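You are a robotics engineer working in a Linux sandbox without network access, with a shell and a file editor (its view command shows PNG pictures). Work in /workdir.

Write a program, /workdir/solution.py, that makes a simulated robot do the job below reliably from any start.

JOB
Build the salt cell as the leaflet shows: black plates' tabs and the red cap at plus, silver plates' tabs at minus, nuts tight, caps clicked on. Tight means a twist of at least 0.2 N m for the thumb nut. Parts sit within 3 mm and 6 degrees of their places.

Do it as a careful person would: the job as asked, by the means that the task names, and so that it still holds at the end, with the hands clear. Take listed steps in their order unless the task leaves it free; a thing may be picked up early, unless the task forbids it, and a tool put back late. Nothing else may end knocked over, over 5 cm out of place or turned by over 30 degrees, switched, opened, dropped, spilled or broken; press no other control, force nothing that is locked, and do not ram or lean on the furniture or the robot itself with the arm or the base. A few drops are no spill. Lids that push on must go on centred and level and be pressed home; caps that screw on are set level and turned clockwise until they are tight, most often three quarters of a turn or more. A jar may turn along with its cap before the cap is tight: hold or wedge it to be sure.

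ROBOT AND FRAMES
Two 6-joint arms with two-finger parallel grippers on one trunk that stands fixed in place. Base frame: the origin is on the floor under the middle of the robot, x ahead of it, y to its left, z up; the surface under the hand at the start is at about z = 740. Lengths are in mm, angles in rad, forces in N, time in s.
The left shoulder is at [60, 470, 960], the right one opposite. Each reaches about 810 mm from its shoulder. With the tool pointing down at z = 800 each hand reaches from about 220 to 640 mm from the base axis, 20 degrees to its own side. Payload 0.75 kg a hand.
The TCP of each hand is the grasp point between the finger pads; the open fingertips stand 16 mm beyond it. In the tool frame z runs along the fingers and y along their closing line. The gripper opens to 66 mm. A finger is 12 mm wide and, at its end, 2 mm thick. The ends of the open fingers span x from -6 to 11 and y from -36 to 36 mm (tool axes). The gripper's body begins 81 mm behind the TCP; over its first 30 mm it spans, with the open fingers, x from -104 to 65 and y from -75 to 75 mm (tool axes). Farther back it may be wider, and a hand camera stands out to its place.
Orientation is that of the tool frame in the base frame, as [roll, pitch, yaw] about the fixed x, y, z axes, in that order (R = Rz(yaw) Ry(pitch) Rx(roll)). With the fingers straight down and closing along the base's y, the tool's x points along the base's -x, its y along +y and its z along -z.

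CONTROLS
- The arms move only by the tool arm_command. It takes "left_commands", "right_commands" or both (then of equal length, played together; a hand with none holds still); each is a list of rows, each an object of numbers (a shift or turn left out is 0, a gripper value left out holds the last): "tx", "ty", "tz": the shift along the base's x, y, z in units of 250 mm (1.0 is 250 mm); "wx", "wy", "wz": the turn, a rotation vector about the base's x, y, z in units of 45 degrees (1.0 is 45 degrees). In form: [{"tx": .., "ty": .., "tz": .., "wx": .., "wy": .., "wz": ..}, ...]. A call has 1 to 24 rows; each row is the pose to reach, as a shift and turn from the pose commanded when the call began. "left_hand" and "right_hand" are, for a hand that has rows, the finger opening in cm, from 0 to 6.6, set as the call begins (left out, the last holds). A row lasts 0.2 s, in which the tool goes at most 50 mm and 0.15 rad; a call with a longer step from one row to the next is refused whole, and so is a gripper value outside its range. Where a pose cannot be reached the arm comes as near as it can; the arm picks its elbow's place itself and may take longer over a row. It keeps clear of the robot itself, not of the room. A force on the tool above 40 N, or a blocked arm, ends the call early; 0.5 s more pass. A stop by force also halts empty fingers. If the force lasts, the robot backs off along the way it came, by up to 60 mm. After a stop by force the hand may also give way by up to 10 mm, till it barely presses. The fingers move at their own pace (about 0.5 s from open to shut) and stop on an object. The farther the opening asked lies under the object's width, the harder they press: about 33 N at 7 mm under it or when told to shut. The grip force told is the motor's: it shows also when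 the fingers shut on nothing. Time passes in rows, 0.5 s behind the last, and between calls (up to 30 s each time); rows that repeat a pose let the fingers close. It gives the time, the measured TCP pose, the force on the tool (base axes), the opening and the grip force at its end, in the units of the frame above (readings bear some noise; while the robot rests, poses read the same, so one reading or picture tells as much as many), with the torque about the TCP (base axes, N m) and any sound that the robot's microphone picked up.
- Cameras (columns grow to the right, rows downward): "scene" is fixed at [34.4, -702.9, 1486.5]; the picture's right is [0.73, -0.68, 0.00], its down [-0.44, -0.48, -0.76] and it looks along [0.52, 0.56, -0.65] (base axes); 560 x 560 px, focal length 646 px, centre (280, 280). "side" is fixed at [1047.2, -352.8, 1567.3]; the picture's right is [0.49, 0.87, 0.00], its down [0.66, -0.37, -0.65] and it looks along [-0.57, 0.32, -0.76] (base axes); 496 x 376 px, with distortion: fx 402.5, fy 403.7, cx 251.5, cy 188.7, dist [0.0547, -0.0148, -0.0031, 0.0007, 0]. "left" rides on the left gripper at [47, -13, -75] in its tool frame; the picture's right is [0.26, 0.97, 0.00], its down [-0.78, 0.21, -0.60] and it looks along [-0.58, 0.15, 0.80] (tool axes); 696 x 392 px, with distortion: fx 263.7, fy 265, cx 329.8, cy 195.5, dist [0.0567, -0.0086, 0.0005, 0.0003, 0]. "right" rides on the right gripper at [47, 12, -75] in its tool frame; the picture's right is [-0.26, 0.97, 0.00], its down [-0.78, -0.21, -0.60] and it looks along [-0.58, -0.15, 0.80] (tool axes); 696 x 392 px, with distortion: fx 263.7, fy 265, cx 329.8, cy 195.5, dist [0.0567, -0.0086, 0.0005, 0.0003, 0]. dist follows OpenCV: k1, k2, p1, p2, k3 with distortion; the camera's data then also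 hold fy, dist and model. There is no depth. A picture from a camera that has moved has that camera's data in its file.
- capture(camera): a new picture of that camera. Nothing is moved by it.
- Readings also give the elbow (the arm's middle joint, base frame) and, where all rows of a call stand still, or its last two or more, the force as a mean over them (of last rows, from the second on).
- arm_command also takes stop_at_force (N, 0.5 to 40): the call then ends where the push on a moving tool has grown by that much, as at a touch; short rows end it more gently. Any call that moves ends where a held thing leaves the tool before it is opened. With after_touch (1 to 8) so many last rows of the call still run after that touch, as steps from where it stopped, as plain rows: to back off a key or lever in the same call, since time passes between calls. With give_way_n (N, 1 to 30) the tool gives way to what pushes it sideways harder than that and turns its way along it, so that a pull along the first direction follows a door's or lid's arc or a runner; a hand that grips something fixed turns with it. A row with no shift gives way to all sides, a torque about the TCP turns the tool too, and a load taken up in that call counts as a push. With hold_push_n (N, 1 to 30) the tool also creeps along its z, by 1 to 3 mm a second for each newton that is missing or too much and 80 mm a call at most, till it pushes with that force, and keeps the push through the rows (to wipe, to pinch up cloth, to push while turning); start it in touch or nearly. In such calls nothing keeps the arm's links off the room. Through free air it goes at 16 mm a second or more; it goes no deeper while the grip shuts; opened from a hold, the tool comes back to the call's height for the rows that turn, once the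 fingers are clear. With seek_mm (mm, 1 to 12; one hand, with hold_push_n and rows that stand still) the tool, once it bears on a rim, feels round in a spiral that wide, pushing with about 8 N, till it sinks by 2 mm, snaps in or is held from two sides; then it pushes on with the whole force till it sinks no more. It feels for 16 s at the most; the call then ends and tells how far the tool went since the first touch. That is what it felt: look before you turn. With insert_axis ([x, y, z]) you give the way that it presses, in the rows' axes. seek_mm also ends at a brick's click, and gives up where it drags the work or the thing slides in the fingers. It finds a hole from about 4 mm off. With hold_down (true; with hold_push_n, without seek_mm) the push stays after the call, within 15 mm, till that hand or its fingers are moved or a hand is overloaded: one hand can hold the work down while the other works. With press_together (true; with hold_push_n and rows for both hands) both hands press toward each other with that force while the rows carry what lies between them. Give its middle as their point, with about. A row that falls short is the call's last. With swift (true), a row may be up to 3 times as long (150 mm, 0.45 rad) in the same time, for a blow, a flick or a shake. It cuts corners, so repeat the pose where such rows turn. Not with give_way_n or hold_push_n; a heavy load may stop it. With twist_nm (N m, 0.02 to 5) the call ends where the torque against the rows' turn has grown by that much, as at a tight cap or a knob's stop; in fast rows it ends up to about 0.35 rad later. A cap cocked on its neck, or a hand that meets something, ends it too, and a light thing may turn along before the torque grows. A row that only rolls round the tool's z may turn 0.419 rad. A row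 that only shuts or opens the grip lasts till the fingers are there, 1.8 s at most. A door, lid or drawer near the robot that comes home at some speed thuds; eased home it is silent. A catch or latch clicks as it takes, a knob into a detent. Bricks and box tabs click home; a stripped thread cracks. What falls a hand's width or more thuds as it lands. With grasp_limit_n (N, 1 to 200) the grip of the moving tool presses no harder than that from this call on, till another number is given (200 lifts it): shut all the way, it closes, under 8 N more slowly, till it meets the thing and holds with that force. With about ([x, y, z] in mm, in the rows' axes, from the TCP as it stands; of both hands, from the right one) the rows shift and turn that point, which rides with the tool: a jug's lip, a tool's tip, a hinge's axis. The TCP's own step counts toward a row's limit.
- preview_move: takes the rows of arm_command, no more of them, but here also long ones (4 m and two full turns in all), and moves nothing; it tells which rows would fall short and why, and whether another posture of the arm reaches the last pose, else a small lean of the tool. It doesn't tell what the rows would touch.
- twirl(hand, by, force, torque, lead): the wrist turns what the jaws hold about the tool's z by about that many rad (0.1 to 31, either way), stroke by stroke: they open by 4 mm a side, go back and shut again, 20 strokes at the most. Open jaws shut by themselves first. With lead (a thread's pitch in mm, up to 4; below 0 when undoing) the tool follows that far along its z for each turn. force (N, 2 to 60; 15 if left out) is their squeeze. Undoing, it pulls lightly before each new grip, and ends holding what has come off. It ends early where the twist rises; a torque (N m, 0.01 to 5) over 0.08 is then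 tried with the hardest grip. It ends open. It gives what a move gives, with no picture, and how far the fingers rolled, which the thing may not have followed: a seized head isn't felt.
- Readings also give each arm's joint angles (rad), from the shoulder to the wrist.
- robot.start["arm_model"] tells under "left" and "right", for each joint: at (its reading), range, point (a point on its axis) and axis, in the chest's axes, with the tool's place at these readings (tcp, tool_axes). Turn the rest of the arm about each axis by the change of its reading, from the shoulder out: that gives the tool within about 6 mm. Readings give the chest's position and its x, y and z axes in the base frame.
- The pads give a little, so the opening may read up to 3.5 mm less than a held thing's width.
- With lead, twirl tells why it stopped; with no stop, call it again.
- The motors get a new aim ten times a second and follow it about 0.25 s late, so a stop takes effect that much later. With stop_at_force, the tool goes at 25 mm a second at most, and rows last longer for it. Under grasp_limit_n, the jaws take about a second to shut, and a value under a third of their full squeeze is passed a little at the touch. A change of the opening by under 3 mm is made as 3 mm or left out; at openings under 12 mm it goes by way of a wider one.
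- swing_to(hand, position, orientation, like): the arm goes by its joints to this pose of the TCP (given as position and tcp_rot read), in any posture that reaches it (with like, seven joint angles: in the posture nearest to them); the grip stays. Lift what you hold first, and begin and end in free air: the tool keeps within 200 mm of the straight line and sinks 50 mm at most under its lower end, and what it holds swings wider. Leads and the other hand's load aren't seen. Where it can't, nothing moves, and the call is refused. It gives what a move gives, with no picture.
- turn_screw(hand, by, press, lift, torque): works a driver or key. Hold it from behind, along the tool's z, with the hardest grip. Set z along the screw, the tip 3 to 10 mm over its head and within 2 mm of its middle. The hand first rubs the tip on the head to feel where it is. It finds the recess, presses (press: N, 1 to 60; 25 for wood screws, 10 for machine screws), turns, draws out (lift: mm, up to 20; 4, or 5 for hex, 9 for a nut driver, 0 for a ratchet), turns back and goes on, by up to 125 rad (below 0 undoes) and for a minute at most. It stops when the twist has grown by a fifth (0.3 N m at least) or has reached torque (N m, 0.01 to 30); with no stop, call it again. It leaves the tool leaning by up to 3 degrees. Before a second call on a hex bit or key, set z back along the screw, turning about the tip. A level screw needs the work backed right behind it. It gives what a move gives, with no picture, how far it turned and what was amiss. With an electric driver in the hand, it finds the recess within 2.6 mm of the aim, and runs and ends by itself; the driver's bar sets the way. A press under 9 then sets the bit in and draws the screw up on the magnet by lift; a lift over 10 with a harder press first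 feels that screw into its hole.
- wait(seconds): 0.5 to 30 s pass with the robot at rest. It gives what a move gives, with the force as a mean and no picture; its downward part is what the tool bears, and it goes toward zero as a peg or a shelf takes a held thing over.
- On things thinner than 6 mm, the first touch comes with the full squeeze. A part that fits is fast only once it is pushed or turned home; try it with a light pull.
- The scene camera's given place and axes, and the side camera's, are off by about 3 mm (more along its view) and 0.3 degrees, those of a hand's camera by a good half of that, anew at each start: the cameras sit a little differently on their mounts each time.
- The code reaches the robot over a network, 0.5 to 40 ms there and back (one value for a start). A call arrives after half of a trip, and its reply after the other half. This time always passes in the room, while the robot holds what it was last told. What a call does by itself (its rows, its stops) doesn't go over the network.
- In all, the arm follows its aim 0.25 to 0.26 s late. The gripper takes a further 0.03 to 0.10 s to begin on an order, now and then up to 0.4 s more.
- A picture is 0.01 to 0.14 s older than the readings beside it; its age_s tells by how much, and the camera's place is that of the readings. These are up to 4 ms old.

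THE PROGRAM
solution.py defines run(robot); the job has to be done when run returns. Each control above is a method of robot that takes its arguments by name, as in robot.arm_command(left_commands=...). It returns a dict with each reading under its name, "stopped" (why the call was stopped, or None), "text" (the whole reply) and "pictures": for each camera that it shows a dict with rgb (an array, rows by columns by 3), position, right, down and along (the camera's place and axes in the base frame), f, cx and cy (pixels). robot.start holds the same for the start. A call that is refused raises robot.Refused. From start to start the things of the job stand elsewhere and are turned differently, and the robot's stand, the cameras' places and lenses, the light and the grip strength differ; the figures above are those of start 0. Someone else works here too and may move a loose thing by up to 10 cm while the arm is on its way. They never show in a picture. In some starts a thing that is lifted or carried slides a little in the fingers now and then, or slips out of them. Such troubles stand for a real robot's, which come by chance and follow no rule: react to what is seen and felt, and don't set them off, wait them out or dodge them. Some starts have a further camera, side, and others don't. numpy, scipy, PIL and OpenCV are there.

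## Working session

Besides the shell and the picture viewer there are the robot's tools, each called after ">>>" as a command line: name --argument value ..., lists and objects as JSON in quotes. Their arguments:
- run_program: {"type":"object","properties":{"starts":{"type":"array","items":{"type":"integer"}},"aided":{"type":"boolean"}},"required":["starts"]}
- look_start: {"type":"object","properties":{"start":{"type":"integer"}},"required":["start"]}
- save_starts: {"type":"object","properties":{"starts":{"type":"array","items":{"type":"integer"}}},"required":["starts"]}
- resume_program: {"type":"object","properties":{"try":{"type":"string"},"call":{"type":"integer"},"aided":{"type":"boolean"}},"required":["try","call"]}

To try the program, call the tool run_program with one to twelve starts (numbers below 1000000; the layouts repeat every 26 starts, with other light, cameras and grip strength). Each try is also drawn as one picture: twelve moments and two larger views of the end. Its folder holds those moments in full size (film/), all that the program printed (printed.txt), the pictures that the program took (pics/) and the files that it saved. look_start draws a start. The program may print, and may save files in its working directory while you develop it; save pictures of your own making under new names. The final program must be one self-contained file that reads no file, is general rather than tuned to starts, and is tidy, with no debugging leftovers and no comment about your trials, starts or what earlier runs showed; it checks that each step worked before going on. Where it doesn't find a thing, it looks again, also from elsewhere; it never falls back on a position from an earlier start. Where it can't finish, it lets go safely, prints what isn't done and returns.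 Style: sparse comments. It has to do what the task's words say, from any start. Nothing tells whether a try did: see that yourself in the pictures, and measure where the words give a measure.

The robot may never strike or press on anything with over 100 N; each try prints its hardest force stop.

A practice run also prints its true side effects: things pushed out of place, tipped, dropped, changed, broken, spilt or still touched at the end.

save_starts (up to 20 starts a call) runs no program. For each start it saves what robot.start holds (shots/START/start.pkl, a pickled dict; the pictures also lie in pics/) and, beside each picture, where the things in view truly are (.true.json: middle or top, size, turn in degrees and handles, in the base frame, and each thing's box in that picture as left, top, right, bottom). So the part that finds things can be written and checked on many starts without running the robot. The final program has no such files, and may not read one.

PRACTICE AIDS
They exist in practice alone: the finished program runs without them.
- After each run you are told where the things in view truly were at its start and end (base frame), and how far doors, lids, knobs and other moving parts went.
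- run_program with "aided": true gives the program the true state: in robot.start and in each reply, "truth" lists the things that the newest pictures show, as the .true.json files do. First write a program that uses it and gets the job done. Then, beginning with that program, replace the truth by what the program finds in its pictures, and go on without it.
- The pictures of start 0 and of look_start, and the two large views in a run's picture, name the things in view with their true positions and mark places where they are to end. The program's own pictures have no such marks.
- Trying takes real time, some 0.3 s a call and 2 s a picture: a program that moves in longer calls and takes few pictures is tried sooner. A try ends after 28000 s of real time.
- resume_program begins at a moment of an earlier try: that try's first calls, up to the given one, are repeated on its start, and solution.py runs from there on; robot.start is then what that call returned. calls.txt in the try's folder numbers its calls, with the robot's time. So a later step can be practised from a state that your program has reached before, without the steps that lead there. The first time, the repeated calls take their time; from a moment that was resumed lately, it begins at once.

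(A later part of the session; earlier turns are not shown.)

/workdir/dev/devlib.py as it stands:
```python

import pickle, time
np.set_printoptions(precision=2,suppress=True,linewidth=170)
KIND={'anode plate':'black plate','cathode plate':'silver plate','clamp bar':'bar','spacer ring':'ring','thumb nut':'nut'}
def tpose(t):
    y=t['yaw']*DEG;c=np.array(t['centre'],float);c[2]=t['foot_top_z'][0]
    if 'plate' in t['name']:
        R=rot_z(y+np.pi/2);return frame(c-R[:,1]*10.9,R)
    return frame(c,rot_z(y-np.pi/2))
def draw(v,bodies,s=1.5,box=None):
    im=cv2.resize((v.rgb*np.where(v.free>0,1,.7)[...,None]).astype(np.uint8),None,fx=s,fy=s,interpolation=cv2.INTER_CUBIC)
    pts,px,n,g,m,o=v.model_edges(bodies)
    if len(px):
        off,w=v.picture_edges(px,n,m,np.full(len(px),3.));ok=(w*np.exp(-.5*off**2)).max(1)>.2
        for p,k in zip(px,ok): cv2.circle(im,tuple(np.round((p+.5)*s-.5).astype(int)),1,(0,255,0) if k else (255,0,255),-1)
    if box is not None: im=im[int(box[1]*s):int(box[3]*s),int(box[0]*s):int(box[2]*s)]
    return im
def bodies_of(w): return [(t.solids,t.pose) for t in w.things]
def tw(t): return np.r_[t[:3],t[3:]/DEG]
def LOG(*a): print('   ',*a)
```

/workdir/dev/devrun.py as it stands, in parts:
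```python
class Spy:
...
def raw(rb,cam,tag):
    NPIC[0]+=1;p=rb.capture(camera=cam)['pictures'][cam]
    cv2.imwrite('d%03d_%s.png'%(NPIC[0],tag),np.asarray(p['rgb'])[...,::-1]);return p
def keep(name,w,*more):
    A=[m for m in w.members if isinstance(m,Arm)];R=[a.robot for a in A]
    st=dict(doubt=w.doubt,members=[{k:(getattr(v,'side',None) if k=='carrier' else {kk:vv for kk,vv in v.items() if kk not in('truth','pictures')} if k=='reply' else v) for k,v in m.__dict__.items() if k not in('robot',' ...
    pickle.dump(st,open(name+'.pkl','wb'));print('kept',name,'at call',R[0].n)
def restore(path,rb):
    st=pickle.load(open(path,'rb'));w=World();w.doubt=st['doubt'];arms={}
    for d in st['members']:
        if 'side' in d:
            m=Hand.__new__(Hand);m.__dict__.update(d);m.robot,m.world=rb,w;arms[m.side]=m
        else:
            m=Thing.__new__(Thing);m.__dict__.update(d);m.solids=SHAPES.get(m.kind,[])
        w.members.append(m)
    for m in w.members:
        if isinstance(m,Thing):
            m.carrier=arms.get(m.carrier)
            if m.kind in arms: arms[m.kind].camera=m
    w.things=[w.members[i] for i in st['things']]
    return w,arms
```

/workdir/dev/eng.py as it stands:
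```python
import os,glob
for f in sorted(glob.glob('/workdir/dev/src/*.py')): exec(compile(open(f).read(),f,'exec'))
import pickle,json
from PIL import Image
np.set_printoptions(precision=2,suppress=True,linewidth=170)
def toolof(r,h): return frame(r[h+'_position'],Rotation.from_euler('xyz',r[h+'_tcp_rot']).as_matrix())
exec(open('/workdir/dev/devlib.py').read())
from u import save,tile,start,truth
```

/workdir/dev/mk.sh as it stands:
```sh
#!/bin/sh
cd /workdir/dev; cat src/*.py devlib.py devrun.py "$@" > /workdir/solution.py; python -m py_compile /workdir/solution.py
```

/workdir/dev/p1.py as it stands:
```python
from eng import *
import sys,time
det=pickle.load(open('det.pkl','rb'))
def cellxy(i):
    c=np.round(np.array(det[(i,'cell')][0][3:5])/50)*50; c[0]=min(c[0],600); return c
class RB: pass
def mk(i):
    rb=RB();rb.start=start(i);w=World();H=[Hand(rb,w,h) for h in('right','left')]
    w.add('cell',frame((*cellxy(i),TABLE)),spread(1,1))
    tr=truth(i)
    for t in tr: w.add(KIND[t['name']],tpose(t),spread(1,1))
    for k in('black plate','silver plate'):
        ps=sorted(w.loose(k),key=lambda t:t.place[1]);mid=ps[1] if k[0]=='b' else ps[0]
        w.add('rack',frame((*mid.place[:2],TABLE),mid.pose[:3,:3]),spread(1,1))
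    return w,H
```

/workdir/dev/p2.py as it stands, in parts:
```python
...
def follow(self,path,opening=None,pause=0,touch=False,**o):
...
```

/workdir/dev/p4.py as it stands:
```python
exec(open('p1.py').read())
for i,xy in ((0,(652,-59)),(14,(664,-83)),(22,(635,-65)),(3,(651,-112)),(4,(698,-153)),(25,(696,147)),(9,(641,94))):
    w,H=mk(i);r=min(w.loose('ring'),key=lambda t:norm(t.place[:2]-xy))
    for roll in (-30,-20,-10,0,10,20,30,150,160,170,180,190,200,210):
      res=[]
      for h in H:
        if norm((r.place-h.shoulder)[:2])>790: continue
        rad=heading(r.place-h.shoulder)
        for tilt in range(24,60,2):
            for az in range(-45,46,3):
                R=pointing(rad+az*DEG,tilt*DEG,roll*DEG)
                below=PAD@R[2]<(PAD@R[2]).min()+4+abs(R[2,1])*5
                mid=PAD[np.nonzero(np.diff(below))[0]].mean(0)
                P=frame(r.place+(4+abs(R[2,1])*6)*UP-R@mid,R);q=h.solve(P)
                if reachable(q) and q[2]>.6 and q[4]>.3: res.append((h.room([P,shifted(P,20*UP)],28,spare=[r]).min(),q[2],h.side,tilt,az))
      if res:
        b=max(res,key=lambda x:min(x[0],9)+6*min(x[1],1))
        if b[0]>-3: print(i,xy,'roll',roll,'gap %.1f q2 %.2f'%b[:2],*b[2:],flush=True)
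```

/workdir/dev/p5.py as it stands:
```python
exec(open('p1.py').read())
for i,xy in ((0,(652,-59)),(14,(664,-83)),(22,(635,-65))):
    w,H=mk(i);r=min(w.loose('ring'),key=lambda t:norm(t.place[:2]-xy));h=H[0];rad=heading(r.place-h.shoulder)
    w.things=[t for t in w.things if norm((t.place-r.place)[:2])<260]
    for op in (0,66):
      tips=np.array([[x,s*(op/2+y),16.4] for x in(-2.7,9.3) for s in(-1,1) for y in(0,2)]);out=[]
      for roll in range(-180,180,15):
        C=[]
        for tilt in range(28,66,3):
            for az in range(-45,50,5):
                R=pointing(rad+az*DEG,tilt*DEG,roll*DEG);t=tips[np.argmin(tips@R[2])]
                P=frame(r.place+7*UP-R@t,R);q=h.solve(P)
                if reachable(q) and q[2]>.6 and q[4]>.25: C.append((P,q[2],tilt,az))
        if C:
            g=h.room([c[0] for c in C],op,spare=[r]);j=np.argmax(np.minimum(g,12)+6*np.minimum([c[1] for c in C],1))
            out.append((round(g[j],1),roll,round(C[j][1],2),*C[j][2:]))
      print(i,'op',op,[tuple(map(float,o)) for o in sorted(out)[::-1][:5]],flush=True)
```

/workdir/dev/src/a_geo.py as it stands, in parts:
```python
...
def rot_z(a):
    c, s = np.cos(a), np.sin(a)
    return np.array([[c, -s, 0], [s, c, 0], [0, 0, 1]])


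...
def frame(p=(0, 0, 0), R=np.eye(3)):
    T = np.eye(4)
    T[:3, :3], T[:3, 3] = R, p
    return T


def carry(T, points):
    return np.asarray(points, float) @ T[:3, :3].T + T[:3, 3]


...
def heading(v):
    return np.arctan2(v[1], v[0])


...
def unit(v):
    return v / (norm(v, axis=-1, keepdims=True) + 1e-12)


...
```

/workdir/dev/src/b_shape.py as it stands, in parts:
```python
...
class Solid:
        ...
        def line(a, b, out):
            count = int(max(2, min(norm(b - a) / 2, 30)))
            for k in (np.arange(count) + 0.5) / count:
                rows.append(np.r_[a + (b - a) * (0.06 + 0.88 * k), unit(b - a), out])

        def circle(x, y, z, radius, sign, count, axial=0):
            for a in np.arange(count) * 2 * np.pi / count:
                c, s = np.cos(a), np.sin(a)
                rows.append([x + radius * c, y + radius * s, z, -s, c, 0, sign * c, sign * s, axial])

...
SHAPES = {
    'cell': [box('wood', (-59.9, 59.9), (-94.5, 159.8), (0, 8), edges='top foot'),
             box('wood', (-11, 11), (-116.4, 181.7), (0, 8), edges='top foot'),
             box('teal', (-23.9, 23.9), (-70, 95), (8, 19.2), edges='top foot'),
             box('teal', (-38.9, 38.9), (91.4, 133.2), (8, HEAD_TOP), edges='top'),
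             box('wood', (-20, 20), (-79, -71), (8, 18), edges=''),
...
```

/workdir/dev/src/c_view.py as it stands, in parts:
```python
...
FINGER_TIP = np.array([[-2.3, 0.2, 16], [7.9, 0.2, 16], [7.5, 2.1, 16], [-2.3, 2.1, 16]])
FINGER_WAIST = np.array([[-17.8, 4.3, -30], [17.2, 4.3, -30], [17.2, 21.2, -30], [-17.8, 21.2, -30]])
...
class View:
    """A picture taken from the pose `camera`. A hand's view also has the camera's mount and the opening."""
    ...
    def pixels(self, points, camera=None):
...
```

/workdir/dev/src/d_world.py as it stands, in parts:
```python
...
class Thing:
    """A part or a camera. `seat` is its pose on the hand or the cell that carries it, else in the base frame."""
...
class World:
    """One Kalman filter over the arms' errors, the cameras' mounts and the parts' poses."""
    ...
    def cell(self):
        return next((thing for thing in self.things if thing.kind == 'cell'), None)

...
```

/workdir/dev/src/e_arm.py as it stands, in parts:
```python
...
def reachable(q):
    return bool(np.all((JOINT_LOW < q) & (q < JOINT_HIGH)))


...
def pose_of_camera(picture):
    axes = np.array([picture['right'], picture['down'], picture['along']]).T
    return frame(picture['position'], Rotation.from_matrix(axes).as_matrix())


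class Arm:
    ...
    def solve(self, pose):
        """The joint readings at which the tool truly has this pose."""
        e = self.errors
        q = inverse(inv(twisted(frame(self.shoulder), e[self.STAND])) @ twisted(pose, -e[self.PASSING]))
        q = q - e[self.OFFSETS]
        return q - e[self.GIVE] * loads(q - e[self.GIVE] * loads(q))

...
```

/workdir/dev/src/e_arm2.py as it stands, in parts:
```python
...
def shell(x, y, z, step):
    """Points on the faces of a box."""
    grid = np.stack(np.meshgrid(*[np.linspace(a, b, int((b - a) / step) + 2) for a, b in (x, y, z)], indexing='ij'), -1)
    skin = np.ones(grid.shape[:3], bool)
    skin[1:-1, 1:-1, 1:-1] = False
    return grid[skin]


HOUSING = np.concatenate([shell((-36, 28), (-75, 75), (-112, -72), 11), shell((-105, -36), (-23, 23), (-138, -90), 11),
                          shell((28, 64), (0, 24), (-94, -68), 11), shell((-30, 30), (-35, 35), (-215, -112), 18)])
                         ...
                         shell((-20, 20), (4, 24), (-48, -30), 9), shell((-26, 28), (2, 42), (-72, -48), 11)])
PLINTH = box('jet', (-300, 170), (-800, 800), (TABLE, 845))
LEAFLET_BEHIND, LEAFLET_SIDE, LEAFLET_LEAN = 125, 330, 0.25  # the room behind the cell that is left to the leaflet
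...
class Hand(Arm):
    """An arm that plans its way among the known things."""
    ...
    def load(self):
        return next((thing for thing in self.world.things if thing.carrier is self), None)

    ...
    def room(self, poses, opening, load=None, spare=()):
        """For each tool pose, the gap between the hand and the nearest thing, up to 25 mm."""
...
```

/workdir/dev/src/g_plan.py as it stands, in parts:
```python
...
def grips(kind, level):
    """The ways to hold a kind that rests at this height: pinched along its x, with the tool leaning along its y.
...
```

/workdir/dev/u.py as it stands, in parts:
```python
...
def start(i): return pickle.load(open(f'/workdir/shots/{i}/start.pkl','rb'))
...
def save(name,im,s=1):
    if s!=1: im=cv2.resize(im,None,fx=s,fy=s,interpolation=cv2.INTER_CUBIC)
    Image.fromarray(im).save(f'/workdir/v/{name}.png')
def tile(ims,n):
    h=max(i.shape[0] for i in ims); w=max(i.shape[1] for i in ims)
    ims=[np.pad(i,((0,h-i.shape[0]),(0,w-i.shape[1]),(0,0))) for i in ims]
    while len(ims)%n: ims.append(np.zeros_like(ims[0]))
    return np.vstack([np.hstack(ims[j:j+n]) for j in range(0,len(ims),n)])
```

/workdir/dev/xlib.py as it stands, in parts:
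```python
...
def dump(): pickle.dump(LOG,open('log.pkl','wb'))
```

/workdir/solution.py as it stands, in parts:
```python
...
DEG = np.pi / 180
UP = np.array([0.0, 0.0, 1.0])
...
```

```bash
cd /workdir/dev; python - <<'E'
p='/workdir/dev/devrun.py';s=open(p).read()
s=s.replace("m=Thing.__new__(Thing);m.__dict__.update(d);m.solids=SHAPES.get(m.kind,[])","m=Thing(d['kind'],d['seat']);m.slots=d['slots'];m.carrier=d['carrier']")
s=s.replace("getattr(v,'side',None) if k=='carrier'","getattr(v,'side',getattr(v,'kind',None)) if k=='carrier'")
s=s.replace("m.carrier=arms.get(m.carrier)","m.carrier=arms.get(m.carrier) if m.carrier!='cell' else next(t for t in w.members if getattr(t,'kind','')=='cell')")
open(p,'w').write(s)
E
cat > x8.py <<'E'
def run(robot):
    rb=Spy(robot);w=World();a,l=[Hand(rb,w,h) for h in('right','left')]
    cam=pose_of_camera(rb.start['pictures']['scene']);ray=cam[:3,2];P=cam[:3,3]+ray*480
    out=[]
    side=unit(np.cross(ray,UP));down=np.cross(ray,side)
    z=side*1.0
    for k,(z,x,op) in enumerate(((-side,ray,0),(-side,-ray,0),(-side,down,0),(-side,down,66),(-side,ray,66),(down,ray,0),(down,side,0))):
        R=np.c_[x,np.cross(z,x),z];T=frame(P+z*95,R);q=a.solve(T)
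        print(k,q,reachable(q))
        if not reachable(q): continue
        a.follow(list(np.linspace(a.q,q,int(abs(q-a.q).max()/.13)+2))[1:],op)
        p=raw(rb,'scene','h%d'%k);out.append((dict(p),a.pose,op))
    pickle.dump(out,open('hand.pkl','wb'))
E
sh mk.sh x8.py
```

```text
(no output)
```

>>> run_program --starts '[0]'

```text
start 0: the program ran to its end; ended at 15 s after 6 calls; force stops 0; side effects: none; picture: runs/018_start0/film.png
truly, at the start (base frame, mm): anode plate middle [658.0, 278.0, 755.0], turned 163.0 degrees; spacer ring middle [442.0, 304.0, 744.0], turned -94.0 degrees; spacer ring middle [468.0, -301.0, 744.0], turned 27.0 degrees; cathode plate middle [588.0, -279.0, 755.0], turned -172.0 degrees; spacer ring middle [323.0, -66.0, 744.0], turned 165.0 degrees; spacer ring middle [652.0, -59.0, 744.0], turned 40.0 degrees; anode plate middle [634.0, 201.0, 755.0], turned 163.0 degrees; spacer ring middle [562.0, 433.0, 744.0], turned 125.0 degrees; spacer ring middle [362.0, -323.0, 744.0], turned 5.0 degrees; cathode plate middle [599.0, -358.0, 755.0], turned -172.0 degrees; spacer ring middle [463.0, 146.0, 744.0], turned -97.0 degrees; spacer ring middle [359.0, -393.0, 744.0], turned 49.0 degrees; anode plate middle [611.0, 125.0, 755.0], turned 163.0 degrees; clamp bar middle [600.0, -439.0, 758.0], turned 8.0 degrees; thumb nut middle [425.0, -116.0, 747.0], turned -53.0 degrees; thumb nut middle [445.0, -197.0, 747.0], turned 143.0 degrees
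truly, at the end (base frame, mm): anode plate middle [658.0, 278.0, 755.0], turned 163.0 degrees; spacer ring middle [442.0, 304.0, 744.0], turned -94.0 degrees; spacer ring middle [468.0, -301.0, 744.0], turned 27.0 degrees; cathode plate middle [588.0, -279.0, 755.0], turned -172.0 degrees; spacer ring middle [323.0, -66.0, 744.0], turned 165.0 degrees; spacer ring middle [652.0, -59.0, 744.0], turned 40.0 degrees; anode plate middle [634.0, 201.0, 755.0], turned 163.0 degrees; spacer ring middle [562.0, 433.0, 744.0], turned 125.0 degrees; spacer ring middle [362.0, -323.0, 744.0], turned 5.0 degrees; cathode plate middle [599.0, -358.0, 755.0], turned -172.0 degrees; spacer ring middle [463.0, 146.0, 744.0], turned -97.0 degrees; spacer ring middle [359.0, -393.0, 744.0], turned 49.0 degrees; anode plate middle [611.0, 125.0, 755.0], turned 163.0 degrees; clamp bar middle [600.0, -439.0, 758.0], turned 8.0 degrees; thumb nut middle [425.0, -116.0, 747.0], turned -53.0 degrees; thumb nut middle [445.0, -197.0, 747.0], turned 143.0 degrees
0 [-0.12 -0.14  2.02  1.17  2.45 -2.93] False
1 [-0.12 -0.14  2.02  1.17  2.45  0.21] False
2 [-0.12 -0.14  2.02  1.17  2.45 -1.36] False
3 [-0.12 -0.14  2.02  1.17  2.45 -1.36] False
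4 [-0.12 -0.14  2.02  1.17  2.45 -2.93] False
5 [ 0.3  -0.25  1.86 -0.39  2.14  2.51] True
6 [ 0.3  -0.25  1.86 -0.39  2.14 -2.2 ] True
```

```bash
cd /workdir/dev; sed -i 's/((-side,ray,0),(-side,-ray,0),(-side,down,0),(-side,down,66),(-side,ray,66),(down,ray,0),(down,side,0))/[(unit(s*side+.0*down),x*v,op) for s in(1,) for x,v,op in((ray,1,0),(ray,1,66),(down,1,66),(down,1,0),(ray,-1,0),(down,-1,0))]/; s/ray\*480/ray*600/' x8.py; python - <<'E'
from eng import *
class RB: pass
rb=RB();rb.start=start(0);w=World();a=Hand(rb,w,'right')
cam=pose_of_camera(rb.start['pictures']['scene'])
for px in((280,280),(420,280),(400,150),(280,150),(150,200)):
  for d in(450,550):
    ray=unit(cam[:3,:3]@[(px[0]-280)/646,(px[1]-280)/646,1]);P=cam[:3,3]+ray*d;side=unit(np.cross(ray,UP));down=np.cross(ray,side)
    for ang in range(-90,91,45):
        z=side*np.sin(ang*DEG)+down*np.cos(ang*DEG);q=a.solve(frame(P+z*95,np.c_[ray,np.cross(z,ray),z]))
        if reachable(q): print(px,d,ang,P,q)
E
```

```text
(280, 280) 450 45 [ 267.3 -452.5 1194. ] [ 0.51 -0.49  2.07 -0.99  1.79  2.41]
(280, 280) 450 90 [ 267.3 -452.5 1194. ] [ 0.6  -0.67  2.37 -1.6   1.35  2.56]
(280, 280) 550 0 [ 319.05 -396.85 1129.  ] [ 0.38 -0.08  1.84 -0.31  2.02  2.66]
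(280, 280) 550 45 [ 319.05 -396.85 1129.  ] [ 0.59 -0.21  2.05 -0.93  1.7   2.68]
(280, 280) 550 90 [ 319.05 -396.85 1129.  ] [ 0.67 -0.31  2.35 -1.64  1.44  2.9 ]
(420, 280) 450 45 [ 331.8  -523.09 1200.63] [ 0.13 -0.27  1.87 -0.99  1.68  2.38]
(420, 280) 450 90 [ 331.8  -523.09 1200.63] [ 0.17 -0.44  2.2  -1.64  1.2   2.66]
(420, 280) 550 0 [ 397.89 -483.13 1137.11] [ 0.05  0.13  1.55 -0.35  2.07  2.58]
(420, 280) 550 45 [ 397.89 -483.13 1137.11] [ 0.22 -0.01  1.81 -0.95  1.64  2.6 ]
(420, 280) 550 90 [ 397.89 -483.13 1137.11] [ 0.26 -0.12  2.13 -1.69  1.32  2.91]
(400, 150) 450 45 [ 356.72 -474.73 1270.76] [ 0.26 -0.19  1.53 -0.93  1.79  2.35]
(400, 150) 450 90 [ 356.72 -474.73 1270.76] [ 0.33 -0.36  1.9  -1.56  1.29  2.61]
(400, 150) 550 45 [ 428.35 -424.02 1222.82] [ 0.34  0.06  1.4  -0.91  1.77  2.51]
(400, 150) 550 90 [ 428.35 -424.02 1222.82] [ 0.4  -0.07  1.78 -1.6   1.36  2.78]
(280, 150) 450 45 [ 302.02 -415.16 1267.21] [ 0.56 -0.33  1.67 -0.94  1.86  2.4 ]
(280, 150) 450 90 [ 302.02 -415.16 1267.21] [ 0.65 -0.5   2.02 -1.56  1.4   2.58]
(280, 150) 550 45 [ 361.49 -351.22 1218.48] [ 0.62 -0.08  1.59 -0.9   1.81  2.58]
(280, 150) 550 90 [ 361.49 -351.22 1218.48] [ 0.7  -0.2   1.93 -1.59  1.45  2.79]
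(150, 200) 450 45 [ 220.53 -373.37 1243.05] [ 0.97 -0.5   1.89 -0.95  2.    2.5 ]
(150, 200) 450 90 [ 220.53 -373.37 1243.05] [ 1.13 -0.66  2.2  -1.57  1.65  2.54]
(150, 200) 550 45 [ 261.89 -300.15 1188.95] [ 0.99 -0.23  1.85 -0.87  1.88  2.71]
(150, 200) 550 90 [ 261.89 -300.15 1188.95] [ 1.11 -0.34  2.16 -1.56  1.62  2.82]
```

```bash
cd /workdir/dev; cat > x8.py <<'E'
def run(robot):
    rb=Spy(robot);w=World();a,l=[Hand(rb,w,h) for h in('right','left')]
    cam=pose_of_camera(rb.start['pictures']['scene']);ray=unit(cam[:3,:3]@[140/646,0,1]);P=cam[:3,3]+ray*430
    out=[]
    side=unit(np.cross(ray,UP));down=np.cross(ray,side);z=side
    for k,(x,op) in enumerate(((ray,66),(ray,0),(down,0),(-ray,0),(-down,0),(-down,66))):
        R=np.c_[x,np.cross(z,x),z];T=frame(P+z*95,R);q=a.solve(T)
        print(k,q,reachable(q))
        if not reachable(q): continue
        a.follow(list(np.linspace(a.q,q,int(abs(q-a.q).max()/.13)+2))[1:],op,pause=3)
        p=raw(rb,'scene','h%d'%k);out.append((dict(p),a.pose,op))
    pickle.dump(out,open('hand.pkl','wb'))
E
sh mk.sh x8.py
```

```text
(no output)
```

>>> run_program --starts '[0]' --aided true

```text
start 0: the program ran to its end; ended at 24 s after 13 calls; force stops 0; side effects: none; picture: runs/019_start0/film.png
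truly, at the start (base frame, mm): anode plate middle [658.0, 278.0, 755.0], turned 163.0 degrees; spacer ring middle [442.0, 304.0, 744.0], turned -94.0 degrees; spacer ring middle [468.0, -301.0, 744.0], turned 27.0 degrees; cathode plate middle [588.0, -279.0, 755.0], turned -172.0 degrees; spacer ring middle [323.0, -66.0, 744.0], turned 165.0 degrees; spacer ring middle [652.0, -59.0, 744.0], turned 40.0 degrees; anode plate middle [634.0, 201.0, 755.0], turned 163.0 degrees; spacer ring middle [562.0, 433.0, 744.0], turned 125.0 degrees; spacer ring middle [362.0, -323.0, 744.0], turned 5.0 degrees; cathode plate middle [599.0, -358.0, 755.0], turned -172.0 degrees; spacer ring middle [463.0, 146.0, 744.0], turned -97.0 degrees; spacer ring middle [359.0, -393.0, 744.0], turned 49.0 degrees; anode plate middle [611.0, 125.0, 755.0], turned 163.0 degrees; clamp bar middle [600.0, -439.0, 758.0], turned 8.0 degrees; thumb nut middle [425.0, -116.0, 747.0], turned -53.0 degrees; thumb nut middle [445.0, -197.0, 747.0], turned 143.0 degrees
truly, at the end (base frame, mm): anode plate middle [658.0, 278.0, 755.0], turned 163.0 degrees; spacer ring middle [442.0, 304.0, 744.0], turned -94.0 degrees; spacer ring middle [468.0, -301.0, 744.0], turned 27.0 degrees; cathode plate middle [588.0, -279.0, 755.0], turned -172.0 degrees; spacer ring middle [323.0, -66.0, 744.0], turned 165.0 degrees; spacer ring middle [652.0, -59.0, 744.0], turned 40.0 degrees; anode plate middle [634.0, 201.0, 755.0], turned 163.0 degrees; spacer ring middle [562.0, 433.0, 744.0], turned 125.0 degrees; spacer ring middle [362.0, -323.0, 744.0], turned 5.0 degrees; cathode plate middle [599.0, -358.0, 755.0], turned -172.0 degrees; spacer ring middle [463.0, 146.0, 744.0], turned -97.0 degrees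; spacer ring middle [359.0, -393.0, 744.0], turned 49.0 degrees; anode plate middle [611.0, 125.0, 755.0], turned 163.0 degrees; clamp bar middle [600.0, -439.0, 758.0], turned 8.0 degrees; thumb nut middle [425.0, -116.0, 747.0], turned -53.0 degrees; thumb nut middle [445.0, -197.0, 747.0], turned 143.0 degrees
0 [ 0.14 -0.5   2.2  -1.63  1.17  2.59] True
1 [ 0.14 -0.5   2.2  -1.63  1.17  2.59] True
2 [ 0.14 -0.5   2.2  -1.63  1.17  1.02] True
3 [ 0.14 -0.5   2.2  -1.63  1.17 -0.55] True
4 [ 0.14 -0.5   2.2  -1.63  1.17 -2.12] True
5 [ 0.14 -0.5   2.2  -1.63  1.17 -2.12] True
```

```bash
cd /workdir/dev; cat > an9.py <<'E'
from eng import *
D=pickle.load(open(sorted(glob.glob('/workdir/runs/*/hand.pkl'))[-1],'rb'));ims=[]
for p,T,op in D:
    v=View(p,pose_of_camera(p));s=2.2
    im=(255*(v.rgb/255)**.55).astype(np.uint8);im=cv2.resize(im,None,fx=s,fy=s,interpolation=cv2.INTER_CUBIC)
    def bx(x,y,z,c):
        C=np.array([[a,b,d] for a in x for b in y for d in z],float);px=(v.pixels(carry(T,C))+.5)*s
        for i in range(8):
            for b in(1,2,4):
                if i&b: cv2.line(im,tuple(px[i].astype(int)),tuple(px[i-b].astype(int)),c,1)
    bx((-36,28),(-75,75),(-112,-72),(255,0,0));bx((-105,-36),(-23,23),(-138,-90),(0,255,0));bx((28,64),(0,24),(-94,-68),(0,255,255));bx((-2,9),(-1,1),(14,16),(255,255,0))
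    c=(v.pixels(carry(T,[(-10,0,-80)]))[0]*s).astype(int);im=np.pad(im,((400,400),(400,400),(0,0)));c+=400
    ims.append(im[c[1]-290:c[1]+290,c[0]-330:c[0]+330])
save('a',tile(ims,3),.85)
E
python an9.py
```

```text
(no output)
```

View /workdir/v/a.png

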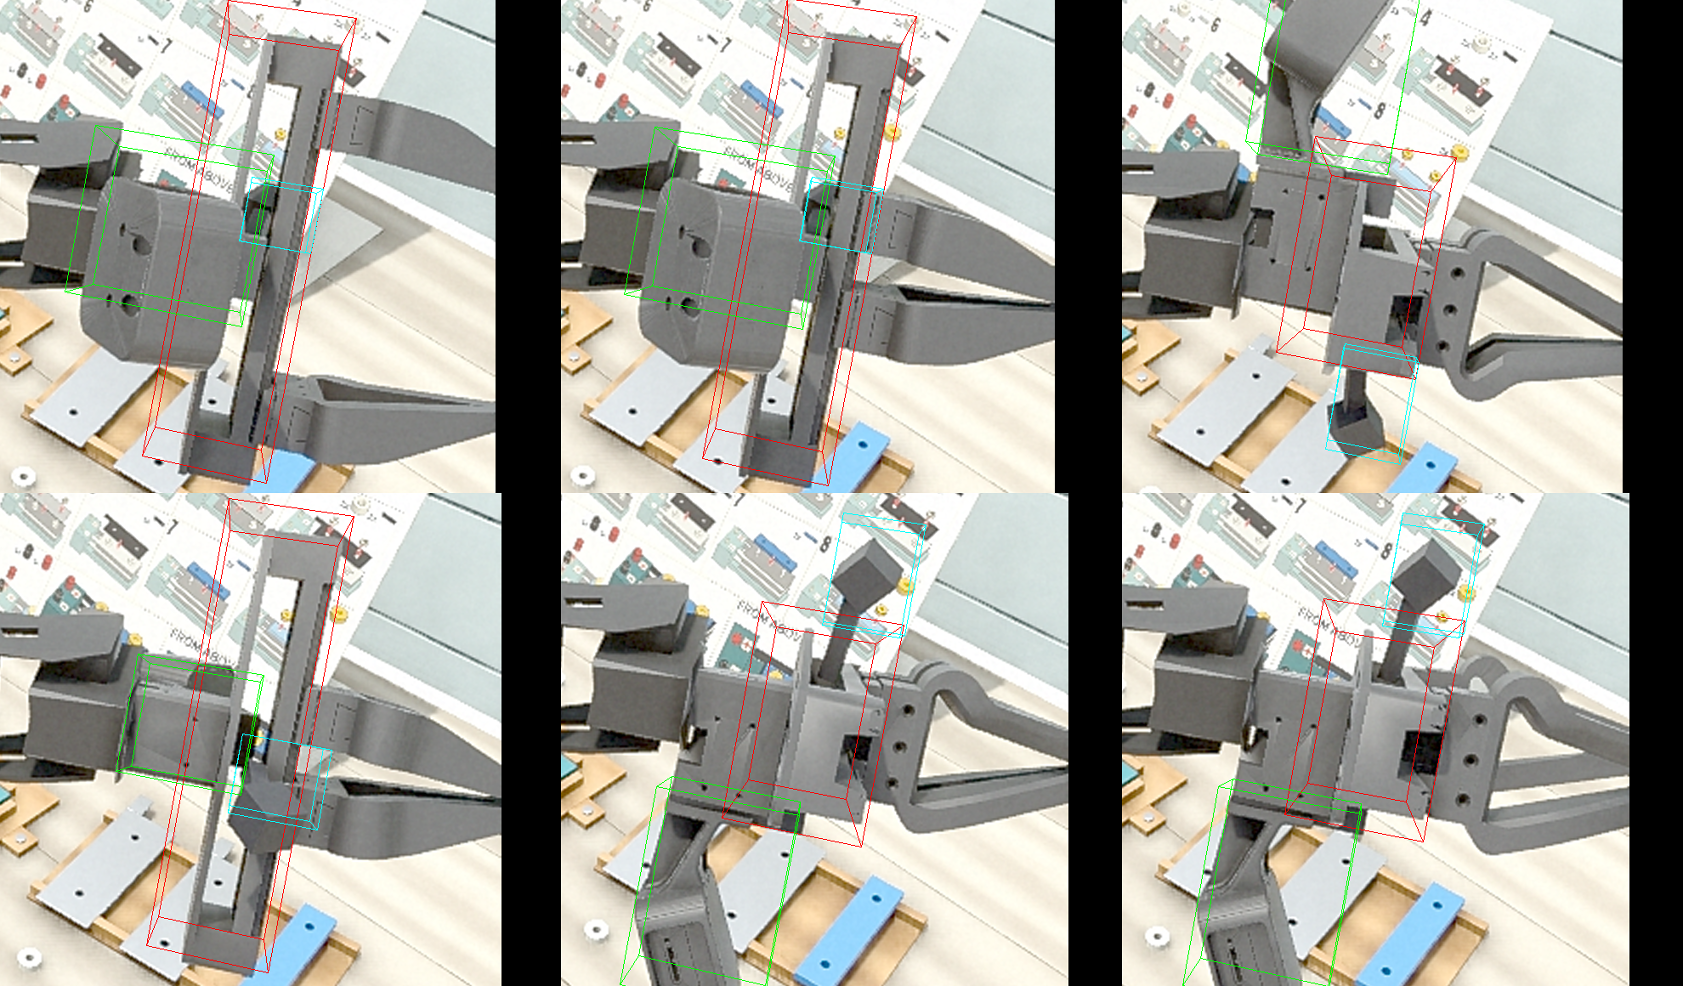

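```bash
cd /workdir/dev; python - <<'E'
p='/workdir/dev/src/e_arm2.py';s=open(p).read()
a=s.index("HOUSING = ");b=s.index("PLINTH = ")
s=s[:a]+'''HOUSING = np.concatenate([shell((-22, 22), (-74, 74), (-98, -72), 8), shell((-105, -30), (-23, 23), (-138, -90), 10),
                          shell((30, 63), (3, 21), (-92, -70), 9), shell((-30, 30), (-22, 22), (-140, -92), 10),
                          shell((-30, 30), (-32, 32), (-215, -140), 16)])
FINGER = np.concatenate([*np.linspace(FINGER_TIP, FINGER_WAIST, 11),
                         shell((-22, 22), (4, 25), (-48, -30), 8), shell((-29, 29), (2, 28), (-72, -48), 9)])
'''+s[b:]
open(p,'w').write(s)
E
sed -i 's/,(3,(651,-112)),(4,(698,-153)),(25,(696,147)),(9,(641,94))//' p4.py; python p4.py & python p5.py; wait
```

```text
14 (664, -83) roll -20 gap -1.3 q2 0.86 right 46 3
14 (664, -83) roll -10 gap 1.9 q2 0.85 right 46 6
14 (664, -83) roll 0 gap 0.8 q2 0.86 right 48 12
14 (664, -83) roll 10 gap 2.2 q2 0.83 right 46 9
14 (664, -83) roll 20 gap 3.9 q2 0.83 right 46 9
14 (664, -83) roll 30 gap 3.0 q2 0.86 right 48 12
0 op 0 [(7.9, 30.0, 0.81, 46.0, 10.0), (5.9, 45.0, 0.81, 46.0, 10.0), (2.1, -30.0, 0.92, 52.0, 15.0), (1.9, 60.0, 0.82, 46.0, 10.0), (1.5, -45.0, 0.83, 46.0, 10.0)]
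0 op 66 [(9.8, 105.0, 0.8, 52.0, 10.0), (9.1, -30.0, 0.85, 52.0, 5.0), (9.0, 45.0, 0.84, 55.0, 25.0), (8.8, -75.0, 0.83, 52.0, 5.0), (8.5, 90.0, 0.84, 52.0, 5.0)]
14 op 0 [(11.1, 15.0, 0.81, 46.0, 15.0), (10.3, 60.0, 0.8, 43.0, 5.0), (8.9, 30.0, 0.87, 49.0, 15.0), (8.1, 45.0, 0.88, 46.0, -5.0), (6.7, 0.0, 0.79, 43.0, 5.0)]
14 op 66 [(14.6, -75.0, 0.8, 52.0, 15.0), (14.0, 105.0, 0.84, 52.0, 10.0), (13.6, 75.0, 0.84, 52.0, 10.0), (13.1, 60.0, 0.87, 52.0, 10.0), (13.1, -60.0, 0.85, 55.0, 15.0)]
22 op 0 [(-0.5, 75.0, 0.82, 46.0, 25.0), (-2.3, 60.0, 0.8, 40.0, 15.0), (-2.7, -105.0, 0.8, 43.0, 25.0), (-3.9, 90.0, 0.84, 43.0, 20.0), (-4.0, -120.0, 0.79, 40.0, 20.0)]
22 op 66 [(4.7, 75.0, 0.82, 55.0, 30.0), (4.0, 60.0, 0.83, 52.0, 30.0), (2.6, -150.0, 0.78, 40.0, 25.0), (1.4, -120.0, 0.81, 49.0, 30.0), (0.6, 45.0, 0.76, 43.0, 20.0)]
```

```bash
cd /workdir/dev; cat > p6.py <<'E'
exec(open('p1.py').read())
i=int(sys.argv[1]);w,H=mk(i);w.things=[t for t in w.things if t.kind in('cell',)];c=w.cell.place
G=[g for g in grips('ring',740) if np.arccos(-g.seat[2,2])>.4];
import eng;eng.TILTS[0]=(28,32,36,40,44,48,52);eng.TILTS[np.pi]=(28,35,40);G=grips('ring',740)
print('cell',c[:2],'x',list(range(75,150,15)))
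for y in range(210,-91,-20):
    row=[]
    for x in range(75,150,15):
        P=[];p=c+[x,y,0]
        for h in H:
            if norm((p-h.shoulder)[:2])>775: continue
            Q=[frame(p,rot_z(heading(p-h.shoulder)-np.pi/2+a*DEG))@inv(g.seat) for g in G for a in range(-48,49,6)]
            Q=[q for q in Q if reachable(h.solve(q)) and h.solve(q)[2]>.66]
            if Q: P.append(h.room(Q,28).max())
        row.append('%5.0f'%max(P) if P else '    .')
    print('%4d'%y,*row,flush=True)
E
python p6.py 0 > o0.txt & python p6.py 22 > o22.txt; wait; paste o0.txt o22.txt
```

```text
cell [ 550. -100.] x [75, 90, 105, 120, 135]	cell [ 550. -200.] x [75, 90, 105, 120, 135]
 210    12    12    12    12    12	 210     .     .     .     .     .
 190    12    12    12    12     .	 190     .     .     .     .     .
 170     2    10    12     .     .	 170   -17     .     .     .     .
 150    -1     5     .     .     .	 150   -15   -18     .     .     .
 130    -7     .     .     .     .	 130    -8   -13   -13     .     .
 110     .     .     .     .     .	 110    -8    -2    -5   -10     .
  90     .     .     .     .     .	  90    -4     3     8     0    -7
  70    -3     .     .     .     .	  70     0     9    11    12     7
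  50    -3    -4     .     .     .	  50     0     8    11    12    12
  30    -2    -2    -4     .     .	  30     0     9    12    12    12
  10    -1     7    10    -2     .	  10     4    11    12    12    12
 -10    -0     7    12    11     4	 -10     2    11    12    12    12
 -30     0    10    12    12    12	 -30    -0    10    12    12    12
 -50    -1     9    12    12    12	 -50     0     9    12    12    12
 -70     3    11    12    12    12	 -70     4    11    12    12    12
 -90     9    11    12    12    12	 -90     8    11    12    12    12
```

```bash
cd /workdir/dev; python - <<'E'
from eng import *
s=start(0);ims=[]
for cam in('side','scene'):
    p=s['pictures'][cam];v=View(p,pose_of_camera(p));k=2 if cam=='side' else 1.35
    im=cv2.resize((255*(v.rgb/255)**.6).astype(np.uint8),None,fx=k,fy=k,interpolation=cv2.INTER_CUBIC)
    for x,z,c in((170,833,(255,0,0)),(170,740,(0,255,0)),(230,740,(0,255,255)),(-30,833,(255,255,0))):
        px=(v.pixels(np.array([[x,y,z] for y in range(-600,601,50)]))+.5)*k
        for q in px: cv2.circle(im,tuple(q.astype(int)),2,c,-1)
    ims.append(im)
save('a',tile(ims,2))
E
```

```text
(no output)
```

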